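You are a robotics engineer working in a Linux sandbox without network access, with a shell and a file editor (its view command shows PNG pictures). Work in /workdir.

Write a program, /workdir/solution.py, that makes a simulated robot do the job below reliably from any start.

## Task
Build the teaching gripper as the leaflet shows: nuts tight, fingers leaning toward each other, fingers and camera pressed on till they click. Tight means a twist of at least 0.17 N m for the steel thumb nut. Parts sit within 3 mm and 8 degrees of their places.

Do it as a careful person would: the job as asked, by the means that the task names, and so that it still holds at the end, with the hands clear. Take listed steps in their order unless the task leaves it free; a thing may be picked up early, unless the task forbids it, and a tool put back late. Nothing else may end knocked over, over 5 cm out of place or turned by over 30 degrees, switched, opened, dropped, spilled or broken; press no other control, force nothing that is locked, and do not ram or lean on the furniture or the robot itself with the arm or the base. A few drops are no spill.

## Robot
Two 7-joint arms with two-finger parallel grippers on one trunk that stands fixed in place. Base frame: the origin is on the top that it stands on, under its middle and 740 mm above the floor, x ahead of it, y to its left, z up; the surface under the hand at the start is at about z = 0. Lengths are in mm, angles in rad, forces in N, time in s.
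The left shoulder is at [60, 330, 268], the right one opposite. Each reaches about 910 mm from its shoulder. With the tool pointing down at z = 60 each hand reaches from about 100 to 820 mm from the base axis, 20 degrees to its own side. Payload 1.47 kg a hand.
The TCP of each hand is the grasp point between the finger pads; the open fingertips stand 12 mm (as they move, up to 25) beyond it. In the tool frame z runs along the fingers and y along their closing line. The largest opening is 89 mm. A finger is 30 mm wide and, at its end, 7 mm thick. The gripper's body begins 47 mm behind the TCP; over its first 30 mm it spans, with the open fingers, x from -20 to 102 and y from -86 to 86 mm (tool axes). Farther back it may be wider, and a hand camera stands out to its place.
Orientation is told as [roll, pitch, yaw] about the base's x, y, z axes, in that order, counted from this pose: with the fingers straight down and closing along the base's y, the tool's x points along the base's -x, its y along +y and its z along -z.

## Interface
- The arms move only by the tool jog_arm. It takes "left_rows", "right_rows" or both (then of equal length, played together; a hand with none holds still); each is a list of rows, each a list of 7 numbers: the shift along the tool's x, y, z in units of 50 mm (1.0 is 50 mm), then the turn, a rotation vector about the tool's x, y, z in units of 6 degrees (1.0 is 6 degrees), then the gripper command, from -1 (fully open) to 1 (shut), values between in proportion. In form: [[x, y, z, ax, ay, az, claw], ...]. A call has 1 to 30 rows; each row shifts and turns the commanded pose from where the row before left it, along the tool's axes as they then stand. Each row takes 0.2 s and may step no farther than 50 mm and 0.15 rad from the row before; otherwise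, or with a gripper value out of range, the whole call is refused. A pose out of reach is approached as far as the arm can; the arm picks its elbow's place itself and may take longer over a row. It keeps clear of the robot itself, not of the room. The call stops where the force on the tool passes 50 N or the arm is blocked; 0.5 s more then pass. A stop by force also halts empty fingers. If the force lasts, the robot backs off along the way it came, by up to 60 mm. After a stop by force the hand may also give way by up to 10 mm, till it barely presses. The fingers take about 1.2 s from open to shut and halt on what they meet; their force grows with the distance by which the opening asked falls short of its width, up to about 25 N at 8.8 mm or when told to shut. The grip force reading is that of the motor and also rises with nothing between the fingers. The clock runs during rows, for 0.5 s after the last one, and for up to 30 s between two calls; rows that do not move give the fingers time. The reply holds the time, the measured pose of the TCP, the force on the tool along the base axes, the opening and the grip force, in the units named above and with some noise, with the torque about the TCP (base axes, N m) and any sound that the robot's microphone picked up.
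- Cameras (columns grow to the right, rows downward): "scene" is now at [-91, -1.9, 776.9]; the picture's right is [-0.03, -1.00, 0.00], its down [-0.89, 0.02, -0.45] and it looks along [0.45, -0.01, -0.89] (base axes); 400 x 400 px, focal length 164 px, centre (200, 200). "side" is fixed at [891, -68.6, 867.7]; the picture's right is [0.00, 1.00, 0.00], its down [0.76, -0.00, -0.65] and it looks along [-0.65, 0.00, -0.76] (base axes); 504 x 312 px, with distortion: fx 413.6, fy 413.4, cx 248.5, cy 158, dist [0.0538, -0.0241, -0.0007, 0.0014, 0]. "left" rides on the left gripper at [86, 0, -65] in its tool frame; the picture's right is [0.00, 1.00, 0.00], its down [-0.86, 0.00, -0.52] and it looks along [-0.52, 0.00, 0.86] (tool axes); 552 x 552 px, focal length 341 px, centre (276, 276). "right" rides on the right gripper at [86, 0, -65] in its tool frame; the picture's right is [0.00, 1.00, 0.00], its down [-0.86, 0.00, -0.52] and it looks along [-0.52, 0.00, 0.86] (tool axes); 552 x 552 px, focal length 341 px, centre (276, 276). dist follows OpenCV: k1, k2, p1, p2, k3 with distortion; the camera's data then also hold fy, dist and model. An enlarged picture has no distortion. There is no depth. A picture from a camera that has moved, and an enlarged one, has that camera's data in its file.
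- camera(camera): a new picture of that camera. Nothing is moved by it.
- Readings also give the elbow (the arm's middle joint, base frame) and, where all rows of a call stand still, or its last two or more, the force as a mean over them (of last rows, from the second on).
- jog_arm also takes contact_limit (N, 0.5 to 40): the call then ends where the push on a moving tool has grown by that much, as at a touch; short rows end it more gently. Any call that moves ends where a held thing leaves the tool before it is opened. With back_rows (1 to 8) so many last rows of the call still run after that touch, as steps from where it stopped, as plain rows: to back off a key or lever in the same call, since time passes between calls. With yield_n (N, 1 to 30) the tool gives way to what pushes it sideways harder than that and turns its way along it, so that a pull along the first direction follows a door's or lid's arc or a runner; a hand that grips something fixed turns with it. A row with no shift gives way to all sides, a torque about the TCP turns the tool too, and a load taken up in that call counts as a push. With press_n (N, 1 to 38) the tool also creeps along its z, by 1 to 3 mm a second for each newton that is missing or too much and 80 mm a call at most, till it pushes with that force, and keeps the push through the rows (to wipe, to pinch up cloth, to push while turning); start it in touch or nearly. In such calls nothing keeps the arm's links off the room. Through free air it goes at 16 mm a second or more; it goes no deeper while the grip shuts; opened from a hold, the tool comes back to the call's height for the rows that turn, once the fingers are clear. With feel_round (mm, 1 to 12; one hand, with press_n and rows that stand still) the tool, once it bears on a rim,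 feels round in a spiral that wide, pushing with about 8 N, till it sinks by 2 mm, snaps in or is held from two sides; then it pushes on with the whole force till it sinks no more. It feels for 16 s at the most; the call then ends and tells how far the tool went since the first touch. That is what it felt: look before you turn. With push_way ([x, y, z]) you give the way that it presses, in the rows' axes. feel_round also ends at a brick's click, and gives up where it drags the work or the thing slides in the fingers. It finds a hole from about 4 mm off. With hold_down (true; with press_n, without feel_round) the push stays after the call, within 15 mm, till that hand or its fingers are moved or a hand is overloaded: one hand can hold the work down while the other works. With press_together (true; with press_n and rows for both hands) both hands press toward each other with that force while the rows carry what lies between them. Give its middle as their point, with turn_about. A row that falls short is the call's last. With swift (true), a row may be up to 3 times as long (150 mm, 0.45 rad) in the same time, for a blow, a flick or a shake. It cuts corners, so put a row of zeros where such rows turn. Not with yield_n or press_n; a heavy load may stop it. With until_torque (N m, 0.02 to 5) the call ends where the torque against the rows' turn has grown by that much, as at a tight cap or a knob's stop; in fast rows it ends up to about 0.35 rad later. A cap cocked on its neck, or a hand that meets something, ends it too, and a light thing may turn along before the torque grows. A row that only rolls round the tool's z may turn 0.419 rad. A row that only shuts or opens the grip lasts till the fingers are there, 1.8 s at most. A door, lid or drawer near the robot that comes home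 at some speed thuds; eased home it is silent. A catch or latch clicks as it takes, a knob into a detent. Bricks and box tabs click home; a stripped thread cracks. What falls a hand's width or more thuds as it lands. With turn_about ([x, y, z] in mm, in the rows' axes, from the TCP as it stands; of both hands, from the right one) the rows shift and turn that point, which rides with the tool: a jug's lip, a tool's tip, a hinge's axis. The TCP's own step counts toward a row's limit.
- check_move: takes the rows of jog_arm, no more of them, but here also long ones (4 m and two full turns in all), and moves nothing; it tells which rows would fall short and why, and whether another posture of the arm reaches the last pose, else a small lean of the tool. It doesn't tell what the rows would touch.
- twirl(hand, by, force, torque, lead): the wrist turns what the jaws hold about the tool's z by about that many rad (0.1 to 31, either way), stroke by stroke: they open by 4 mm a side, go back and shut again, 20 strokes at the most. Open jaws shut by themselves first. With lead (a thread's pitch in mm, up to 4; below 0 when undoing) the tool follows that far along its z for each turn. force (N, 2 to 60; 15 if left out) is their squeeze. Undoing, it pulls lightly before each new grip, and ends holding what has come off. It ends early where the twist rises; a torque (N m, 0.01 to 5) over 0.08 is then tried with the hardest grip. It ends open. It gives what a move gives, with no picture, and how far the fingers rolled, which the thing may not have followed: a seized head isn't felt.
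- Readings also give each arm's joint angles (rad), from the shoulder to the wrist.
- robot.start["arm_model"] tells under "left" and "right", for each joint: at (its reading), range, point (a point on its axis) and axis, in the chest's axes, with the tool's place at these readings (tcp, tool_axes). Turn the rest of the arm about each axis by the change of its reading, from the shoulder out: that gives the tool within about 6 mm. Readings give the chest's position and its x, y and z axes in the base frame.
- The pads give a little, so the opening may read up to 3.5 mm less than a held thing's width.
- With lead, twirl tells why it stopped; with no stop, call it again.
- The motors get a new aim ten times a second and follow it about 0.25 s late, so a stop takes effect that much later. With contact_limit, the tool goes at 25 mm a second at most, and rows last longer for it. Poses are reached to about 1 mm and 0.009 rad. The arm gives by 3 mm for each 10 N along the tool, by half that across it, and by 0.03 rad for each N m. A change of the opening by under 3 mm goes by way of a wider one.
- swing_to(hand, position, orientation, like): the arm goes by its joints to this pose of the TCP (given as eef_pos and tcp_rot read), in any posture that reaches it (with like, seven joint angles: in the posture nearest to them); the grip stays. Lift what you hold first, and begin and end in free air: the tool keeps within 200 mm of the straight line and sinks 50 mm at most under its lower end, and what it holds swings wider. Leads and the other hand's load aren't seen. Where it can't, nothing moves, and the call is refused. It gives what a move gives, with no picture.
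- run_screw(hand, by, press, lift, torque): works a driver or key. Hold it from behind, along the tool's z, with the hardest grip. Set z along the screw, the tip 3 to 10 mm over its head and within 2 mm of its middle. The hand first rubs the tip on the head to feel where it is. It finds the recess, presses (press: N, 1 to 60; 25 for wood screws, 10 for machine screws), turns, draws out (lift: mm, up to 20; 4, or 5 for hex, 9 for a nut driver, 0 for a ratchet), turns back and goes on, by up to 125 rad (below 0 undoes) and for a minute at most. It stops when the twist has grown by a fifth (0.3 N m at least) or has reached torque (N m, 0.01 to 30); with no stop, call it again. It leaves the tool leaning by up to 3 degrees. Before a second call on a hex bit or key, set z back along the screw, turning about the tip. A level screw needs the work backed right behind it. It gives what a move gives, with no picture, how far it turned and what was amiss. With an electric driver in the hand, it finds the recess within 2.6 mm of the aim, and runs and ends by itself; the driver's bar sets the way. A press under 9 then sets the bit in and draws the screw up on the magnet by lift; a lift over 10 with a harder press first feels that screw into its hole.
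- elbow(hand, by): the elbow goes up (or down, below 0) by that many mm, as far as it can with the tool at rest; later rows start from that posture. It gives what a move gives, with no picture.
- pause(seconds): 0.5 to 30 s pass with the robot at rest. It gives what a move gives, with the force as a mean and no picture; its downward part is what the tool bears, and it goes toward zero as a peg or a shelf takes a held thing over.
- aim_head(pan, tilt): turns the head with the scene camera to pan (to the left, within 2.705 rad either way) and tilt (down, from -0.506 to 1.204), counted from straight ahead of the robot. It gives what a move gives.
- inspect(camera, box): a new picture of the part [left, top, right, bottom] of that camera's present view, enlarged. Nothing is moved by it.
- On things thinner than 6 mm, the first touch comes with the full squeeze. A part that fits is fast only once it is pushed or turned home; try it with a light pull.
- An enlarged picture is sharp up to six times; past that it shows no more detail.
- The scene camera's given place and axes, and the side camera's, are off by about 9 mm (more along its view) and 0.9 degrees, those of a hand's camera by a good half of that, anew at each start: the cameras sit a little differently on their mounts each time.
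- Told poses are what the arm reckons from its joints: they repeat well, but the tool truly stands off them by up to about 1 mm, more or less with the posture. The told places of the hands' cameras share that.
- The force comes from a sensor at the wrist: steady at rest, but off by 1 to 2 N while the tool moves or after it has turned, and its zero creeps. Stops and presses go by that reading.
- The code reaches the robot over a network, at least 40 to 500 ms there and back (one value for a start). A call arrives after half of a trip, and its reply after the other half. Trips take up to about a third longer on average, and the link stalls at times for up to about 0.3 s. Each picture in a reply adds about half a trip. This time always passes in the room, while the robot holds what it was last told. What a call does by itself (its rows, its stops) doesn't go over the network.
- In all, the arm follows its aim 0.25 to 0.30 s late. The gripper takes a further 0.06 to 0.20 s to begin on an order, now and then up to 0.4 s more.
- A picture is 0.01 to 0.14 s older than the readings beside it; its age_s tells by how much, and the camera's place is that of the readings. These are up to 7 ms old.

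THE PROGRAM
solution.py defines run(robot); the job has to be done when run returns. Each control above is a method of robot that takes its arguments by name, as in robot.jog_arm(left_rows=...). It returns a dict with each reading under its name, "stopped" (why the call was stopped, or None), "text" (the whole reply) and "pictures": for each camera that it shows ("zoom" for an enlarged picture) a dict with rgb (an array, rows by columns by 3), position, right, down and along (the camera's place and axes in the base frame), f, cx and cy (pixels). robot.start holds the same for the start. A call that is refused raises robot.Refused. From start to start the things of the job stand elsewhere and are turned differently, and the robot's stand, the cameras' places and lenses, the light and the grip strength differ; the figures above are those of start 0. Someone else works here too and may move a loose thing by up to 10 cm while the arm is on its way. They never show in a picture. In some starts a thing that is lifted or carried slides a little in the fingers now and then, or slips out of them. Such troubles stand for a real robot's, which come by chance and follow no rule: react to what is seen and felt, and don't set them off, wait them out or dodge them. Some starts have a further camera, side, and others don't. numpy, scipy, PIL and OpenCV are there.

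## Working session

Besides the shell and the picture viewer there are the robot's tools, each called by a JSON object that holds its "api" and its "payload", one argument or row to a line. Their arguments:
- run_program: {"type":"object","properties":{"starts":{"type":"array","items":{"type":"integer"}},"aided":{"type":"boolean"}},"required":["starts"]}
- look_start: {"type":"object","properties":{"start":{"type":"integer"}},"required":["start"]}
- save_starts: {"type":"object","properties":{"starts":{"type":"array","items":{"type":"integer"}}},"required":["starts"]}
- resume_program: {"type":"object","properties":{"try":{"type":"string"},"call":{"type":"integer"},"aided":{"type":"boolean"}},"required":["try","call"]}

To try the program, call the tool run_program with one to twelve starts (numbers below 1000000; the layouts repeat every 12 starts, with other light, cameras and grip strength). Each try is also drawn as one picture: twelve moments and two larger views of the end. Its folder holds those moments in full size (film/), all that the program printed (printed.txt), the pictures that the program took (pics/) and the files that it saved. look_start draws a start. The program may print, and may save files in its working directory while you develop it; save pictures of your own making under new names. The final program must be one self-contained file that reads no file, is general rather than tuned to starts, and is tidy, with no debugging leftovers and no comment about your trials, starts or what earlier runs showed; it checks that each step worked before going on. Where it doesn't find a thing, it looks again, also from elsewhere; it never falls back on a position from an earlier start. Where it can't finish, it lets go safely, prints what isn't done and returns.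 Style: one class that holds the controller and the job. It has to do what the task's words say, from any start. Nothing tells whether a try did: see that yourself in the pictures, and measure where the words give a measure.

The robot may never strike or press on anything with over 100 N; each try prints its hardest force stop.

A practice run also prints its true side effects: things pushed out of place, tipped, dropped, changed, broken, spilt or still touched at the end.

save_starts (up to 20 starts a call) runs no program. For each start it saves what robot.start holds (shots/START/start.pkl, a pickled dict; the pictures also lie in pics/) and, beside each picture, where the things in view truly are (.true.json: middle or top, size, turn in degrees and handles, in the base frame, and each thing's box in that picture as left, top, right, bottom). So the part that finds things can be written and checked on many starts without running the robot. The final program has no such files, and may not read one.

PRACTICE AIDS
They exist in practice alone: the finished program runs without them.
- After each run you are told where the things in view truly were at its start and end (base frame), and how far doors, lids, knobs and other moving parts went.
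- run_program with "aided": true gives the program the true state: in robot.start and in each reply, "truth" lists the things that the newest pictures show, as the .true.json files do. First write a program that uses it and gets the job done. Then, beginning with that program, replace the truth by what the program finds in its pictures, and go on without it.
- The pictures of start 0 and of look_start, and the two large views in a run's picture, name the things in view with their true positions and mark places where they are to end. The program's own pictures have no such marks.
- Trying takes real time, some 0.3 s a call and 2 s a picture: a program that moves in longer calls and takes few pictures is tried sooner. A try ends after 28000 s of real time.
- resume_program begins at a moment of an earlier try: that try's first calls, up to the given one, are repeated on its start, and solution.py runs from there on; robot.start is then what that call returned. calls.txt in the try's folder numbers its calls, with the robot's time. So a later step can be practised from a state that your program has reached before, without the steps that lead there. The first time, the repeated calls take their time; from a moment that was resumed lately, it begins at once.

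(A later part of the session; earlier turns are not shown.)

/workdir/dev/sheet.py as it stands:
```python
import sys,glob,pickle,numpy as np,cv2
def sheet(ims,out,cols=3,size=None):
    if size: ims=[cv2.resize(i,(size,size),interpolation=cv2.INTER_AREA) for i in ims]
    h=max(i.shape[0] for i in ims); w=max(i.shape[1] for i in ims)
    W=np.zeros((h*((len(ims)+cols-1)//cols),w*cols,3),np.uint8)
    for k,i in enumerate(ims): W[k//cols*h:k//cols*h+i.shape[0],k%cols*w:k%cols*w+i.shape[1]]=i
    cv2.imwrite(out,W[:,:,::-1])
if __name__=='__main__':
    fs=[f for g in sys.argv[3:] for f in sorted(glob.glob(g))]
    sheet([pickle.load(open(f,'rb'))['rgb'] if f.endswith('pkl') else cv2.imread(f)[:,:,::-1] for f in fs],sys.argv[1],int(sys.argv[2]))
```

```bash
cd /workdir/dev; sed -n '331,$p' p6_job.py; cat wrap.py mk.py an.py
```

```text
    def missing(self, kind):
        """How many parts of this kind are neither built in nor known to lie about."""
        return (sum(step.kind == kind and step.name not in self.built for step in STEPS)
                - sum(thing.kind == kind for thing in self.loose))

    def nearest(self, kind, point, reach=np.inf):
        things = [thing for thing in self.loose if thing.kind == kind and np.linalg.norm(middle_of(thing) - point) < reach]
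        return min(things, key=lambda thing: np.linalg.norm(middle_of(thing) - point), default=None)

    def viewpoints(self, thing, toward):
        """Poses of the working hand from which its camera sees a thing well, best first."""
        arm, bodies = self.arms[self.hand], self.bodies(but=thing)
        points, wanted = skin_of(bodies, middle_of(thing), 200), best_posture(arm, toward)[0]
        options = []
        for turn, pitch in itertools.product(range(0, 360, 30), (-10, 5, 20)):
            T = self.looking_at(middle_of(thing), 200 + radius_of(SHAPES[thing.kind]), yaw_of(toward) + turn * DEG,
                                pitch * DEG)
            q, cost = best_posture(arm, T)
            if q is not None and hand_clearance(T, WIDEST, points) > 15:
                unseen = share_hidden(body_of(thing), (T @ self.mounts[self.hand])[:3, 3], bodies)
                options.append((cost + 15 * unseen + 0.5 * np.abs(q - wanted).max() + 0.02 * abs(pitch - 5), T))
        return [T for _, T in sorted(options, key=lambda option: option[0])]

    def search(self, kind, near=None):
        """Looks for a missing part where it was last, from the head, and then from one place after another."""
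        missing = self.missing(kind)
        for yaw in (110, 200, 20) if near is not None else ():
            if self.travel(self.looking_at(np.r_[near[:2], 0], 300, SIDES[self.hand] * yaw * DEG, 21 * DEG)):
                self.review(self.look(), self.own_bodies(), fallen=kind)
                if self.missing(kind) < missing:
                    return True
        self.survey(kind)
        x, y = self.bases[self.hand][:2, 3]
        for hand, side in SIDES.items():
            for target, yaw, pitch in (((190, 350 * side), 180, -10), ((x + 60, y + 70 * side), 200, 5),
                                       ((230, 150 * side), 110, 21), ((420, 250 * side), 60, 21),
                                       ((330, 480 * side), 150, 21)):
                if self.missing(kind) < missing:
                    return True
                self.use(hand)
                if self.travel(self.looking_at(np.r_[target, 0], 330, side * yaw * DEG, pitch * DEG)):
                    self.review(self.look(), self.own_bodies(), fallen=kind)
        return self.missing(kind) < missing

    # ------------------------------------------------------------ taking parts

    def free_spot(self, thing, hand):
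        """The nearest place on the table with room all round for this thing and the hand."""
        points = thinned(skin_of(self.bodies(but=thing))[:, :2], 8)
        spots = np.array(list(itertools.product(range(150, 481, 15), range(-480, 481, 15))), float)
        reach = np.linalg.norm(spots - self.arms[hand].points[0, :2], axis=1)
        spots = spots[(reach > 290) & (reach < 560)]
        room = np.array([np.linalg.norm(points - spot, axis=1).min() for spot in spots])
        shortage = np.maximum(radius_of(SHAPES[thing.kind]) + 55 - room, 0)
        return spots[(np.linalg.norm(spots - middle_of(thing)[:2], axis=1) + 12 * shortage).argmin()]

    def plan(self, thing, step, hands):
        """How to take a thing to its seat, or else to a free spot first; and whether it goes to its seat."""
        bodies, arms = self.bodies(but=thing), {hand: self.arms[hand] for hand in hands}
        plan = plan_move(arms, *thing, [self.seat(step)], bodies, 14)
        if plan:
            return plan, True
        upright = pose(*-SHAPES[thing.kind].middle[:2])
        for stances in ([upright], [T for T in ways_to_lie(thing.kind) if T[2, 2] > thing.pose[2, 2] + 0.2]):
            for hand in hands if stances else ():
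                goals = [pose(*self.free_spot(thing, hand), 0, a * DEG) @ T for a in range(0, 360, 60) for T in stances]
                plan = plan_move({hand: arms[hand]}, *thing, goals, bodies, plan.cost if plan else 20) or plan
            if plan:
                break
        return plan, False

    def fetch(self, step):
        """Picks up a part for this step; gives the plan by which it is held, or None if it must be tried again."""
        things = [thing for thing in self.loose if thing.kind == step.kind]
        thing = max(things, key=lambda thing: distance([body_of(thing)], skin_of(self.bodies(but=thing))))
        plan, _ = self.plan(thing, step, SIDES)
        if plan is None:
            self.loose = self.others(thing)
            return None
        self.use(plan.hand)
        if not any(self.travel(T) for T in self.viewpoints(thing, plan.pick)[:4]):
            self.arms[self.hand].barred.append(plan.pick)
            return None
        wide, was = self.look(), middle_of(thing)
        self.review(wide, self.own_bodies(), thing, thing.kind if tilt_of(thing.pose) > 0.2 else None)
        thing = self.nearest(step.kind, was, 40)
        if thing is None:
            if self.missing(step.kind) > 0:
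                self.search(step.kind, was)
            return None
        plan, direct = self.plan(thing, step, [self.hand])
        if plan is None or not self.pick(thing, plan, wide):
            return None
        if direct:
            return plan
        self.set_down(plan.place)
        return None

    def pick(self, thing, plan, wide):
        shape, bodies, grasp = SHAPES[thing.kind], self.bodies(but=thing), plan.grasp
        in_hand = inverse(plan.pick) @ thing.pose
        back = pose(z=max(55, apply(in_hand, shape.corners)[:, 2].max() + 45))
        if not self.travel(plan.pick @ back, plan.pick):
            return False
        if abs(self.opening() - grasp.opening) > 1:
            self.set_opening(grasp.opening)
        close = self.look(at=middle_of(thing), size=2 * radius_of(shape) + 50)
        check = fit_pose(shape, thing.pose, [close], RESTING, 2, bodies + self.own_bodies())
        if check.seen > 0.4 and check.score < PARTS[thing.kind].score - 0.15:
            return False
        stance = fit_pose(shape, thing.pose, [close, wide], RESTING, 1, bodies + self.own_bodies()).pose
        if not PARTS[thing.kind].symmetry:
            stance = stance @ pose(yaw=yaw_of(inverse(stance) @ thing.pose))
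        goal = stance @ inverse(in_hand)
        if not (self.jog(goal @ pose(z=back[2, 3] - 15)) and self.jog(goal, step=5, contact_limit=8) and self.is_at(goal)):
            self.arms[self.hand].barred.append(goal)
            self.jog(goal @ back)
            return False
        self.set_opening(0)
        x, _, z = (inverse(self.told()) @ stance - in_hand)[:3, 3]
        self.held, self.width = Thing(thing.kind, pose(x, 0, z) @ in_hand), grasp.width
        if self.lost_load() or self.opening() > grasp.width + 3:
            self.let_go()
            return False
        self.loose = self.others(thing)
        if thing.kind == "cover" and stance[2, 3] > 8:
            self.furniture.append((SHAPES["stand"], stance))
        shift = way_out((shape, stance), goal, grasp.width, skin_of(bodies, stance[:3, 3], 130))
        free = pose(*(shift + 2 * UP)) @ goal
        if shift.any():
            self.jog(raised(goal, 2), free, step=5)
        self.jog(free, free @ pose(z=60), step=12)
        return self.still_holds()

    def lost_load(self):
        return self.held is not None and self.opening() < self.width - 4

    def still_holds(self):
        """Tells whether the part is still between the jaws, and looks for it at once if it is not."""
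        self.play(np.zeros((2, 6)))
        if not self.lost_load():
            return True
        kind, self.held = self.held.kind, None
        self.set_opening(WIDEST)
        self.search(kind, self.told()[:3, 3])
        return False

    def let_go(self):
        self.held = None
        self.set_opening(max(self.opening(), self.width + 8))
        self.jog(self.aim @ pose(z=75), step=15)

    def set_down(self, T):
        """Stands the held part on the table, with the hand at about this pose."""
        if self.travel(raised(T, 40), T):
            self.jog(raised(T, 15))
        if self.still_holds():
            self.jog(raised(self.aim, T[2, 3] - self.aim[2, 3] - 4), step=2, contact_limit=3)
            self.loose.append(Thing(self.held.kind, self.told() @ self.held.pose))
            self.let_go()

    # ------------------------------------------------------------ fitting parts

    def measure_held(self):
        """Measures how the part sits in the jaws; tells whether it shows there."""
        kind, expected = self.held
        shape = SHAPES[kind]
        view = self.look(at=apply(self.told() @ expected, shape.middle), size=2 * radius_of(shape) + 24)
        view, jaws = view._replace(camera=self.mounts[self.hand]), hand_bodies(np.eye(4), self.opening())
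        fit = fit_pose(shape, expected, [view], [0.5, 0.3, 0.5, 0.005, 0.02, 0.01], 1.5, jaws)
        if fit.score < PARTS[kind].score:
            fit = max(fit, slid_fit(kind, expected, view, jaws, self.told()[2, :3]), key=lambda fit: fit.score)
        self.held = Thing(kind, fit.pose)
        return fit.score > 0.3

    def measure_support(self, step):
        """The pose of the step's seat as the working hand sees it from where it stands."""
        support = self.assembly()[step.support]
        on_base = step.support == "base"
        view = self.look(at=self.seat(step)[:3, 3], size=max(110, 3 * radius_of(SHAPES[step.kind])) if on_base else 70)
        spread = [0.5, 0.5, 0.5, 0.002, 0.002, 0.002] if on_base else [0.8, 1.5, 0.5, 0.005, 0.005, 0.01]
        fit = fit_pose(*body_of(support), [view], spread, 1.5, self.bodies(but=step.support) + self.own_bodies())
        return (fit.pose if fit.score > 0.3 else support.pose) @ step.seat

    def place(self, step, plan):
        """Brings the held part over its seat, lines it up by sight and fits it."""
        turn = min(symmetries(step.kind), key=lambda S: np.linalg.norm(
            difference(self.seat(step) @ S @ inverse(self.held.pose), plan.place)[3:]))
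        above = raised(plan.place, step.entry + 22)
        arrived = self.travel(above, plan.place)
        for _ in range(3 * arrived):
            if not self.still_holds():
                return False
            self.measure_held()
            goal = self.measure_support(step) @ turn @ inverse(self.held.pose)
            self.settle(raised(goal, step.entry + 3))
            if self.insert(step, goal):
                return self.finish(step)
            self.jog(raised(self.aim, above[2, 3] - self.aim[2, 3]), step=5)
        if self.still_holds():
            spot = self.free_spot(Thing(step.kind, self.seat(step)), self.hand)
            self.set_down(pose(*spot, 0, yaw_of(self.seat(step) @ turn)) @ inverse(self.held.pose))
        return False

    def insert(self, step, goal):
        """Lowers the held part into its seat, feeling round where it bears on a rim; tells whether it is home."""
        self.heard = ""
        self.jog(raised(self.aim, -step.entry - 7), step=2, contact_limit=5)
        for _ in range(2):
            if self.told()[2, 3] - goal[2, 3] < step.rest + 2.2 or self.lost_load():
                break
            down = -UP @ (self.aim @ DOWN)[:3, :3]
            self.play(np.zeros((5, 6)), press_n=10, feel_round=3, push_way=down.tolist())
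            self.aim = self.told()
        for force in (10, 18, 28) if step.kind in ("finger", "camera", "tip") else ():
            if "snap" in self.heard:
                break
            self.jog(raised(self.aim, -force / 2), step=1, contact_limit=force)
        return self.told()[2, 3] - goal[2, 3] < step.rest + 2.2 and not self.lost_load()

    def tighten(self, step):
        """Screws down the nut that stands on its stud; tells whether the twist rose to the torque asked for."""
        x, y, z = apply(self.told() @ self.held.pose, [0, 0, 4 + fingertip(self.width)])
        upright = pose(x, y, z, yaw_of(self.told()))
        if not self.is_at(upright, 2.5):
            self.let_go()
            if not (self.travel(raised(upright, 40), upright) and self.jog(upright, step=4, contact_limit=5)):
                return False
        for _ in range(5):
            reply = self.call("twirl", hand=self.hand, by=31, torque=0.3, lead=1.0)
            self.aim = self.told()
            if reply["stopped"]:
                break
        return "torque asked for" in str(reply["stopped"])

    def finish(self, step):
        """Lets go of a seated part and checks by sight that it stays in its seat."""
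        seated = self.told() @ self.held.pose
        seated[2, 3] = self.seat(step)[2, 3]
        tight = step.kind != "nut" or self.tighten(step)
        self.let_go()
        view = self.look(at=apply(seated, SHAPES[step.kind].middle), size=2 * radius_of(SHAPES[step.kind]) + 50)
        fit = fit_pose(SHAPES[step.kind], seated, [view], [1, 1, 0.6, 0.004, 0.004, 0.05], 1.5,
                       self.bodies() + self.own_bodies())
        self.built[step.name] = Thing(step.kind, inverse(self.bases[self.hand]) @ self.seat(step))
        return True

    def do_step(self, step):
        for _ in range(7):
            if not any(thing.kind == step.kind for thing in self.loose) and not self.search(step.kind):
                break
            plan = self.fetch(step)
            if plan and self.place(step, plan):
                return True
        return False

    def build(self):
        if self.prepare():
            for step in STEPS:
                if step.support in self.assembly():
                    self.do_step(step)
        self.park()


def run(robot):
    Builder(robot).build()


# ================= dev wrapper =================
import pickle as _pk, time as _tm, traceback as _tb, base64 as _b64, zlib as _zl, re as _re, sys as _sys
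np.set_printoptions(precision=2, suppress=True, linewidth=220)
_LOG = []
_N = {"call": 0, "fit": 0, "depth": 0}
def _log(*a):
    with open("log.txt", "a") as f:
        print("  " * _N["depth"] + " ".join(map(str, a)), file=f)
def _show(T):
    return "[" + " ".join("%.1f" % v for v in np.r_[T[:3, 3], Rotation.from_matrix(T[:3, :3]).as_euler("xyz") / DEG]) + "]"
def _fmt(v):
    if isinstance(v, np.ndarray) and v.shape == (4, 4): return _show(v)
    if isinstance(v, np.ndarray): return str(v) if v.size < 10 else "arr"
    if isinstance(v, View): return "view"
    if isinstance(v, Shape): return _name(v)
    if isinstance(v, Plan): return "Plan(%.1f %s g%s w%.0f pick%s place%s)" % (v.cost, v.hand, _show(v.grasp.pose), v.grasp.width, _show(v.pick), _show(v.place))
    if isinstance(v, Step): return v.name
    if isinstance(v, Fit): return "Fit(%s sc %.2f seen %.2f n %d)" % (_show(v.pose), v.score, v.seen, v.count)
    if isinstance(v, (tuple, list)): return "(" + ", ".join(map(_fmt, v)) + ")" if len(v) < 8 else "list%d" % len(v)
    if isinstance(v, dict): return "{" + ",".join(map(str, v)) + "}"
    if isinstance(v, float): return "%.2f" % v
    return str(v)[:60]
def _name(shape):
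    return next((k for k, s in SHAPES.items() if s is shape), "other")
class _Proxy:
    def __init__(self, robot):
        self._r = robot; self.start = robot.start; self.Refused = robot.Refused; self.b = None
    def __getattr__(self, name):
        def f(**kw):
            _N["call"] += 1
            short = {k: (len(v) if k.endswith("rows") else np.round(v, 2).tolist() if isinstance(v, list) else v) for k, v in kw.items() if k not in ("position", "orientation", "hand")}
            try:
                r = getattr(self._r, name)(**kw)
            except self._r.Refused as e:
                _log("#%d" % _N["call"], name, short, "REFUSED", e); raise
            h = self.b.hand
            line = ""
            if h + "_eef_pos" in r:
                line = "t%.0f %s %s F%s M%s op %.1f gf %.1f" % (r["time"], r[h + "_eef_pos"], (np.array(r[h + "_tcp_rot"]) / DEG).round(1), r.get(h + "_mean force", r[h + "_wrist_force"]), r[h + "_moment"], r[h + "_opening"], r[h + "_grasp_force"])
                extra = [l for l in r["text"].split("\n") if l and not _re.match(r"(time|left_|right_|chest |head pan|left joints allow|right joints allow|stopped)", l)]
                line += " " + " | ".join(extra) + ("  STOP:" + _re.sub(r"; the commanded pose.*|stopped in |\(\w+ hand\)", "", str(r["stopped"])).replace("the force on the tool changed by as much as was asked", "touch") if r["stopped"] else "")
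            _log("#%d" % _N["call"], name, " ".join("%s=%s" % kv for kv in short.items()), line)
            if r.get("truth"):
                with open("truth.txt", "a") as f: print(_N["call"], [(t["name"], t.get("centre"), t.get("yaw"), t.get("tilt")) for t in r["truth"]], file=f)
            if r.get("truth") and name in ("inspect",) and kw["camera"] != "scene":
                _log("     truth", [(t["name"].split()[-1], t.get("centre"), t.get("yaw"), t.get("tilt")) for t in r["truth"] if "centre" in t and np.linalg.norm(np.array(t["centre"][:2]) - self.b.told()[:2, 3]) < 45])
            return r
        return f
_QUIET = set("told opening joints assembly bodies own_bodies seat call play jog look looking_at room_along way_up is_at lost_load others missing swing nearest viewpoints set_opening use build height force camera fixed_bodies".split())
def _trace(name, fn):
    def g(self, *a, **k):
        if name in ("do_step", "search") or name in globals().get("SAVE_AT", ()):
            with open("state_%04d.pkl" % _N["call"], "wb") as f: _pk.dump(_freeze({k: v for k, v in vars(self).items() if k not in ("robot", "state")}), f)
        _log(">" + name, *map(_fmt, a), *["%s=%s" % (x, _fmt(y)) for x, y in k.items()])
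        _N["depth"] += 1; t = _tm.process_time()
        try: r = fn(self, *a, **k)
        finally: _N["depth"] -= 1
        t = _tm.process_time() - t
        if not (name in ("travel", "park", "still_holds") and r) and (r is not None or t > 3): _log("<" + name, _fmt(r), "cpu %.0f" % t if t > 3 else "")
        if name in ("survey", "prepare", "search"): _log("LOOSE", [(t.kind, *middle_of(t)[:2].round().astype(int).tolist()) for t in self.loose])
        return r
    return g
def _freeze(v):
    if isinstance(v, Shape): return ("@shape", next(k for k, s in {**SHAPES, "POLE": POLE, "COLUMN": COLUMN}.items() if s is v))
    if isinstance(v, tuple) and hasattr(v, "_fields"): return ("@nt", type(v).__name__, [_freeze(x) for x in v])
    if isinstance(v, (list, tuple)): return ("@" + type(v).__name__, [_freeze(x) for x in v])
    if isinstance(v, dict): return {k: np.zeros((len(x), 1)) if k == "rgb" else _freeze(x) for k, x in v.items()}
    return v
def _thaw(v):
    if isinstance(v, tuple):
        if v[0] == "@shape": return {**SHAPES, "POLE": POLE, "COLUMN": COLUMN}[v[1]]
        if v[0] == "@nt": return globals()[v[1]](*map(_thaw, v[2]))
        return (list if v[0] == "@list" else tuple)(map(_thaw, v[1]))
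    if isinstance(v, dict): return {k: _thaw(x) for k, x in v.items()}
    return v
for _k, _f in list(vars(Builder).items()):
    if callable(_f) and not _k.startswith("_") and _k not in _QUIET: setattr(Builder, _k, _trace(_k, _f))
_fit_pose = fit_pose
def fit_pose(shape, T, views, spread, reach, others=(), expected=None):
    fit = _fit_pose(shape, T, views, spread, reach, others, expected)
    fr = _sys._getframe(1)
    while fr.f_code.co_name.startswith("<"): fr = fr.f_back
    who = fr.f_code.co_name
    if "self" in fr.f_locals and who not in ("review", "find_leaflet"):
        b = fr.f_locals["self"]; _N["fit"] += 1
        d = difference(fit.pose, T)
        _log("FIT%d" % _N["fit"], who, _name(shape), _fmt(fit), "moved", d[:3], d[3:] / DEG)
        v = views[0]
        with open("fit_%03d_%s_%s.pkl" % (_N["fit"], who, _name(shape)), "wb") as f:
            _pk.dump(dict(kind=_name(shape), T=T, fit=fit.pose, png=cv2.imencode(".png", v.rgb)[1], camera=v.camera, f=v.f, centre=v.centre, spread=spread, reach=reach,
                          hand=b.told(), opening=b.opening(), mount=b.mounts[b.hand], held=tuple(b.held) if b.held else None,
                          others=[(_name(s), P) for s, P in others if _name(s) != "other"]), f)
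    return fit
def run(robot):
    p = _Proxy(robot)
    try:
        if RESUME:
            b = Builder.__new__(Builder)
            vars(b).update(_thaw(_pk.loads(_zl.decompress(_b64.b64decode(RESUME[1])))))
            b.robot, b.state = p, dict(robot.start); _N["call"] = RESUME[0]
        else:
            b = Builder(p)
        p.b = b
        MAIN(b) if "MAIN" in globals() else b.build()
        print("built", len(b.built), "t", b.state["time"], "calls", _N["call"], "cpu %.0f" % _tm.process_time())
    except Exception:
        _log(_tb.format_exc()); print(_tb.format_exc()[-600:])
"""mk.py [final] | [extra.py] [state.pkl]"""
import sys,glob,base64,zlib,re
src=''.join(open(f).read() for f in sorted(glob.glob('/workdir/dev/p[0-9]_*.py')))
if 'final' not in sys.argv:
    res=None
    for a in sys.argv[1:]:
        if a.endswith('.pkl'): res=(int(re.search(r'state_(\d+)',a)[1]),base64.b64encode(zlib.compress(open(a,'rb').read())).decode())
    src+=open('/workdir/dev/wrap.py').read()+'\nRESUME = %r\n'%(res,)
    for a in sys.argv[1:]:
        if a.endswith('.py'): src+=open(a).read()
compile(src,'solution.py','exec')
open('/workdir/solution.py','w').write(src)
"""an.py glob : anomalies per run"""
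import sys,glob,re
for d in sorted(glob.glob('/workdir/runs/'+sys.argv[1]),key=lambda d:int(d.split('start')[1])):
    out=[]; step=''; last=''; call='0'; ev={}
    for l in open(d+'/log.txt'):
        l=l.strip(); e=None
        m=re.match(r'#(\d+)',l)
        if m: call=m[1]
        if l.startswith('>do_step'): step=l[9:].replace(' ','')+'@'+call
        if 'REFUSED' in l: e='refused'
        elif 'STOP:' in l and not re.search('touch$|torque asked|it sank and bears',l): e='STOP#'+call+l.split('STOP:')[1][:70]
        elif 'feel_round' in l: e='feel'
        elif re.match(r'<\w+ False',l): e=l.split()[0][1:]+'!'
        elif l.startswith(('>search','>set_down','>recover')): e=l.split()[0][1:]+'#'+call
        elif l.startswith('<plan (None'): e='noplan'
        elif l.startswith('Traceback'): e='CRASH'
        elif l.startswith('FIT') and 'calibrate' not in l:
            sc,seen=map(float,re.search(r'sc (\S+) seen (\S+)',l).groups()); mv=[float(x) for x in re.findall(r'-?\d+\.\d*(?:e.\d+)?',l.split('moved')[1])]
            if sc<.5 or max(map(abs,mv[:3]))>2.5: e='%s:%s sc%.2f seen%.2f mv%.1f'%(l.split()[0],l.split()[1],sc,seen,max(map(abs,mv[:3])))
        m=re.search(r'heard: ([a-z, ]*)',l)
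        if m and not (m[1].strip()=='snap' and step[:3] in('fin','cam')): ev.setdefault(step,[]).append('heard '+m[1].strip()+'#'+call)
        if e: ev.setdefault(step,[]).append(e)
    print('==',d.split('/')[-1],'feel:',' '.join(k.split('@')[0] for k,v in ev.items() if v==['feel']))
    for k,v in ev.items():
        if v!=['feel']: print('  ',k,'; '.join(f'{e} x{v.count(e)}' if v.count(e)>1 else e for e in dict.fromkeys(v))[:int(sys.argv[2]) if len(sys.argv)>2 else 420])
```

```bash
cd /workdir; ls; ls runs; ls runs/011_start12 | head -20; ls shots shots/* | head -50; cat dev/t_plan.py dev/lib.py dev/fv.py dev/sec.sh; cd dev; python an.py '011*'
```

```text
dev
pics
runs
shots
solution.py
start0
002_start0
003_start0
004_start0
005_start0
006_start0
007_start10
008_start0
008_start1
008_start11
008_start2
008_start3
008_start4
008_start5
008_start6
008_start7
008_start8
008_start9
009_start1
009_start6
010_start6
011_start12
011_start14
011_start15
011_start16
011_start19
011_start20
011_start22
011_start23
calls.txt
film
film.png
fit_001_calibrate_other.pkl
fit_002_calibrate_other.pkl
fit_003_calibrate_other.pkl
fit_004_calibrate_other.pkl
fit_005_calibrate_other.pkl
fit_006_calibrate_other.pkl
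fit_007_pick_pinion.pkl
fit_008_pick_pinion.pkl
fit_009_measure_held_pinion.pkl
fit_010_measure_support_base.pkl
fit_011_finish_pinion.pkl
fit_012_pick_rack.pkl
fit_013_pick_rack.pkl
fit_014_measure_held_rack.pkl
fit_015_measure_support_base.pkl
fit_016_finish_rack.pkl
fit_017_pick_rack.pkl
shots:
0
1
10
11
2
3
4
5
6
7
8
9

shots/0:
pics
start.pkl

shots/1:
pics
start.pkl

shots/10:
pics
start.pkl

shots/11:
pics
start.pkl

shots/2:
pics
start.pkl

shots/3:
pics
start.pkl

shots/4:
pics
start.pkl

shots/5:
pics
start.pkl

shots/6:
pics
start.pkl

from lib import *
import time
C=pickle.load(open('cal.pkl','rb'))
NAMES={'brass pinion':'pinion','spacer':'spacer','toothed rack':'rack','gripper finger':'finger','slotted cover':'cover','rubber tip':'tip','steel thumb nut':'nut','wrist camera':'camera'}
def true_things(truth):
    out=[]
    for t in truth:
        if t['name'] in NAMES:
            k=NAMES[t['name']]; m=SHAPES[k].middle
            T=pose(*t['centre'][:2],t['foot_top_z'][0],(t['yaw']+90)*DEG)@pose(-m[0],-m[1])
            if not any(o.kind==k and np.linalg.norm(o.pose[:3,3]-T[:3,3])<5 for o in out): out.append(Thing(k,T))
    return out
class R: pass
def builder(s):
    r=R(); r.start=pickle.load(open(f'/workdir/shots/{s}/start.pkl','rb'))
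    b=Builder(r)
    b.bases={h:C[s][h][1] for h in SIDES}
    b.furniture.append((SHAPES['leaflet'],C[s]['leaflet']))
    b.loose=true_things(C[s]['truth'])
    cams={0:(397,94,79),1:(343,214,81),2:(411,84,61),3:(454,89,98),5:(350,159,78),6:(338,191,116),7:(384,107,96),8:(346,8,63),9:(394,99,87),10:(278,155,111),11:(369,204,63)}
    if s in cams: b.loose.append(Thing('camera',pose(*cams[s][:2],0,cams[s][2]*DEG)))
    return b
if __name__=='__main__':
  for s in map(int,sys.argv[1:]):
    b=builder(s); print('layout',s,len(b.loose))
    for step in STEPS:
        for k in range(3):
            t=time.time()
            things=[t for t in b.loose if t.kind==step.kind]
            if not things: print('none',step.name); break
            thing=max(things,key=lambda thing: distance([body_of(thing)], skin_of(b.bodies(but=thing))))
            plan,direct=b.plan(thing,step,SIDES)
            b.loose=[o for o in b.loose if o is not thing]
            if plan is None: print('  NO PLAN',step.name,middle_of(thing).round()); break
            if plan.cost>5.5 or not direct or time.time()-t>5: print('  %-9s'%step.name,middle_of(thing)[:2].round(),direct,plan.hand,'cost %.1f grasp %.1f'%(plan.cost,plan.grasp.cost),plan.grasp.width,plan.grasp.opening,show(plan.pick)[2:].round(),show(plan.place)[3:].round(),'%.1fs'%(time.time()-t))
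            if direct: break
            b.loose.append(Thing(thing.kind,plan.place@inverse(plan.grasp.pose)))
        b.built[step.name]=Thing(step.kind,inverse(b.bases[b.hand])@b.seat(step))
import glob,pickle,sys,os
os.environ["OMP_NUM_THREADS"]="1"; os.environ["OPENBLAS_NUM_THREADS"]="1"
for _f in sorted(glob.glob('/workdir/dev/p[0-9]_*.py')): exec(compile(open(_f).read(),_f,'exec'))
sys.path.insert(0,'/workdir/dev')
from sheet import sheet
np.set_printoptions(precision=3,suppress=True,linewidth=200)
NOM=np.eye(4); NOM[:3,:3]=np.array([[0,1,0],[-.8557,0,-.5175],[-.5175,0,.8557]]).T; NOM[:3,:3]=Rotation.from_matrix(NOM[:3,:3]).as_matrix(); NOM[:3,3]=86,0,-65
def load(g): return [pickle.load(open(f,'rb')) for f in sorted(glob.glob('/workdir/runs/'+g))]
def toolT(d,key='tool'):
    T=np.eye(4); T[:3,3],T[:3,:3]=d[key]; return T
def camT(d):
    T=np.eye(4); T[:3,3]=d['position']; T[:3,:3]=Rotation.from_matrix(np.c_[d['right'],d['down'],d['along']]).as_matrix(); return T
def draw(view,items,others=(),k=1):
    im=cv2.resize(view.rgb,None,fx=k,fy=k,interpolation=cv2.INTER_CUBIC)
    for sh,T in items:
        p,t,rim,_=visible_edges(sh,T,view,others)
        for (u,v),r in zip((project(view,apply(T,p))+.5)*k-.5,rim):
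            cv2.circle(im,(int(round(u)),int(round(v))),1 if k>1 or view.f>700 else 0,(0,255,0) if r else (255,0,255),-1)
    return im
def tri(views,pix):
    A=np.zeros((3,3)); b=np.zeros(3)
    for v,p in zip(views,pix):
        d=unit(v.camera[:3,:3]@np.r_[(np.array(p)-v.centre)/v.f,1]); M=np.eye(3)-np.outer(d,d); A+=M; b+=M@v.camera[:3,3]
    X=np.linalg.solve(A,b); return X
def show(T): return np.r_[T[:3,3],Rotation.from_matrix(T[:3,:3]).as_euler('xyz')/DEG].round(2)
"""fv.py run n1 n2 ... : overlay of logged fits"""
from lib import *
def getfit(run,n):
    d=pickle.load(open(glob.glob(f'/workdir/runs/{run}/fit_{int(n):03d}_*')[0],'rb'))
    v=make_view(dict(rgb=cv2.imdecode(d['png'],1),f=d['f'],cx=d['centre'][0]+.5,cy=d['centre'][1]+.5),d['camera'])
    inhand=np.allclose(d['camera'],d['mount'])
    d['all']=[(SHAPES[k],P) for k,P in d['others']]+hand_bodies(np.eye(4) if inhand else d['hand'],d['opening'])
    return d,v
if __name__=='__main__':
    ims=[]; run=None
    for a in sys.argv[1:]:
        if '_' in a: run=a; continue
        d,v=getfit(run,a)
        im=draw(v,[(SHAPES[d['kind']],d['fit'])],d['all'])
        cv2.putText(im,f'{a} {d["kind"]}',(5,25),0,.9,(255,255,0),2); ims.append(im)
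    sheet(ims,'/workdir/pics/a.png',min(4,len(ims)),int(os.environ.get('S',340)))
#!/bin/bash
# sec.sh run "start regex" "end regex" [width]
sed -E 's/(left|right) joints allow a turn about the tool.s z of: \[[^]]*\]//; s/jog_arm (left|right)_rows=/j/' /workdir/runs/$1/log.txt | awk -v a="$2" -v b="$3" '$0~a{p=1; print; next} p&&$0~b{p=0} p' | grep -v "inspect\|>travel\|>review\|>still\|>park\|camera camera" | sed 's/^ *//' | cut -c1-${4:-220}
== 011_start12 feel: rack1 spacer3
   rack2@72 refused x2; travel! x2; feel
   spacer1@102 refused; travel!; feel
   spacer2@132 travel!
   nut3@278 FIT59:measure_held sc0.45 seen0.75 mv0.3; feel; FIT61:finish sc0.21 seen1.00 mv1.0
   nut4@307 FIT64:measure_held sc0.45 seen0.76 mv0.3
   tip2@405 noplan; FIT85:measure_support sc0.86 seen0.96 mv2.6
   camera@429 refused
== 011_start14 feel: spacer1 spacer2 spacer3 spacer4 nut2
   cover@192 FIT45:measure_support sc0.00 seen0.00 mv0.0
   nut4@285 feel; FIT66:finish sc0.25 seen1.00 mv0.7
== 011_start15 feel: spacer1 spacer2 spacer3 spacer4 nut2
   pinion@24 search#24
   rack2@82 FIT17:pick sc0.06 seen0.91 mv1.6; pick!
   nut1@221 STOP#231row 1 : the held thing left the tool; search#232; still_holds! x2; pick! x2; refused; STOP#247row 8 : the held thing left the tool; search#249; travel! x2; feel
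   nut3@318 tighten!
   nut4@348 travel! x3; feel; STOP#384the arm has no room for the strokes; tighten!; FIT71:finish sc0.68 seen1.00 mv2.6
   finger2@408 STOP#419stopped : the held thing left the tool; travel! x6; search#421; still_holds!; place! x2; pick! x5; refused x8; set_down#467; do_step!
   tip1@492 STOP#494stopped : the force on the tool passed its limit at 50 N (the readings; travel! x5; park!; refused x12
== 011_start16 feel: spacer1 nut3
   rack2@66 refused x3; travel! x2
   spacer3@139 refused x3; travel! x2; set_down#157; place!
   nut1@236 tighten!
   nut2@260 refused x9; travel! x3; FIT54:pick sc0.09 seen1.00 mv0.4; pick!; tighten!
   nut4@327 tighten!
   tip2@424 noplan
== 011_start19 feel: rack1 spacer1 spacer3 nut2
   nut3@270 do_step!
   nut4@271 do_step!
   tip2@344 noplan
== 011_start20 feel: spacer3 nut2 nut3
   pinion@24 search#24
   spacer1@102 STOP#104stopped : the force on the tool passed its limit at 50 N (the readings; travel!
   spacer4@176 noplan; feel
   tip2@406 FIT85:measure_support sc0.87 seen0.93 mv2.8
== 011_start22 feel: spacer3
   rack1@48 pick!
   nut2@247 FIT56:measure_held sc0.12 seen0.73 mv0.1; feel
   nut4@302 refused; travel!
   camera@427 feel; refused
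== 011_start23 feel: spacer1 spacer2 spacer4
   rack2@69 refused x6; travel! x5; pick!
   cover@206 FIT45:measure_support sc0.00 seen0.00 mv0.0
   nut3@275 FIT59:measure_held sc0.24 seen0.76 mv0.2; feel
   nut4@304 FIT62:pick sc0.03 seen1.00 mv0.4; pick!; feel
```

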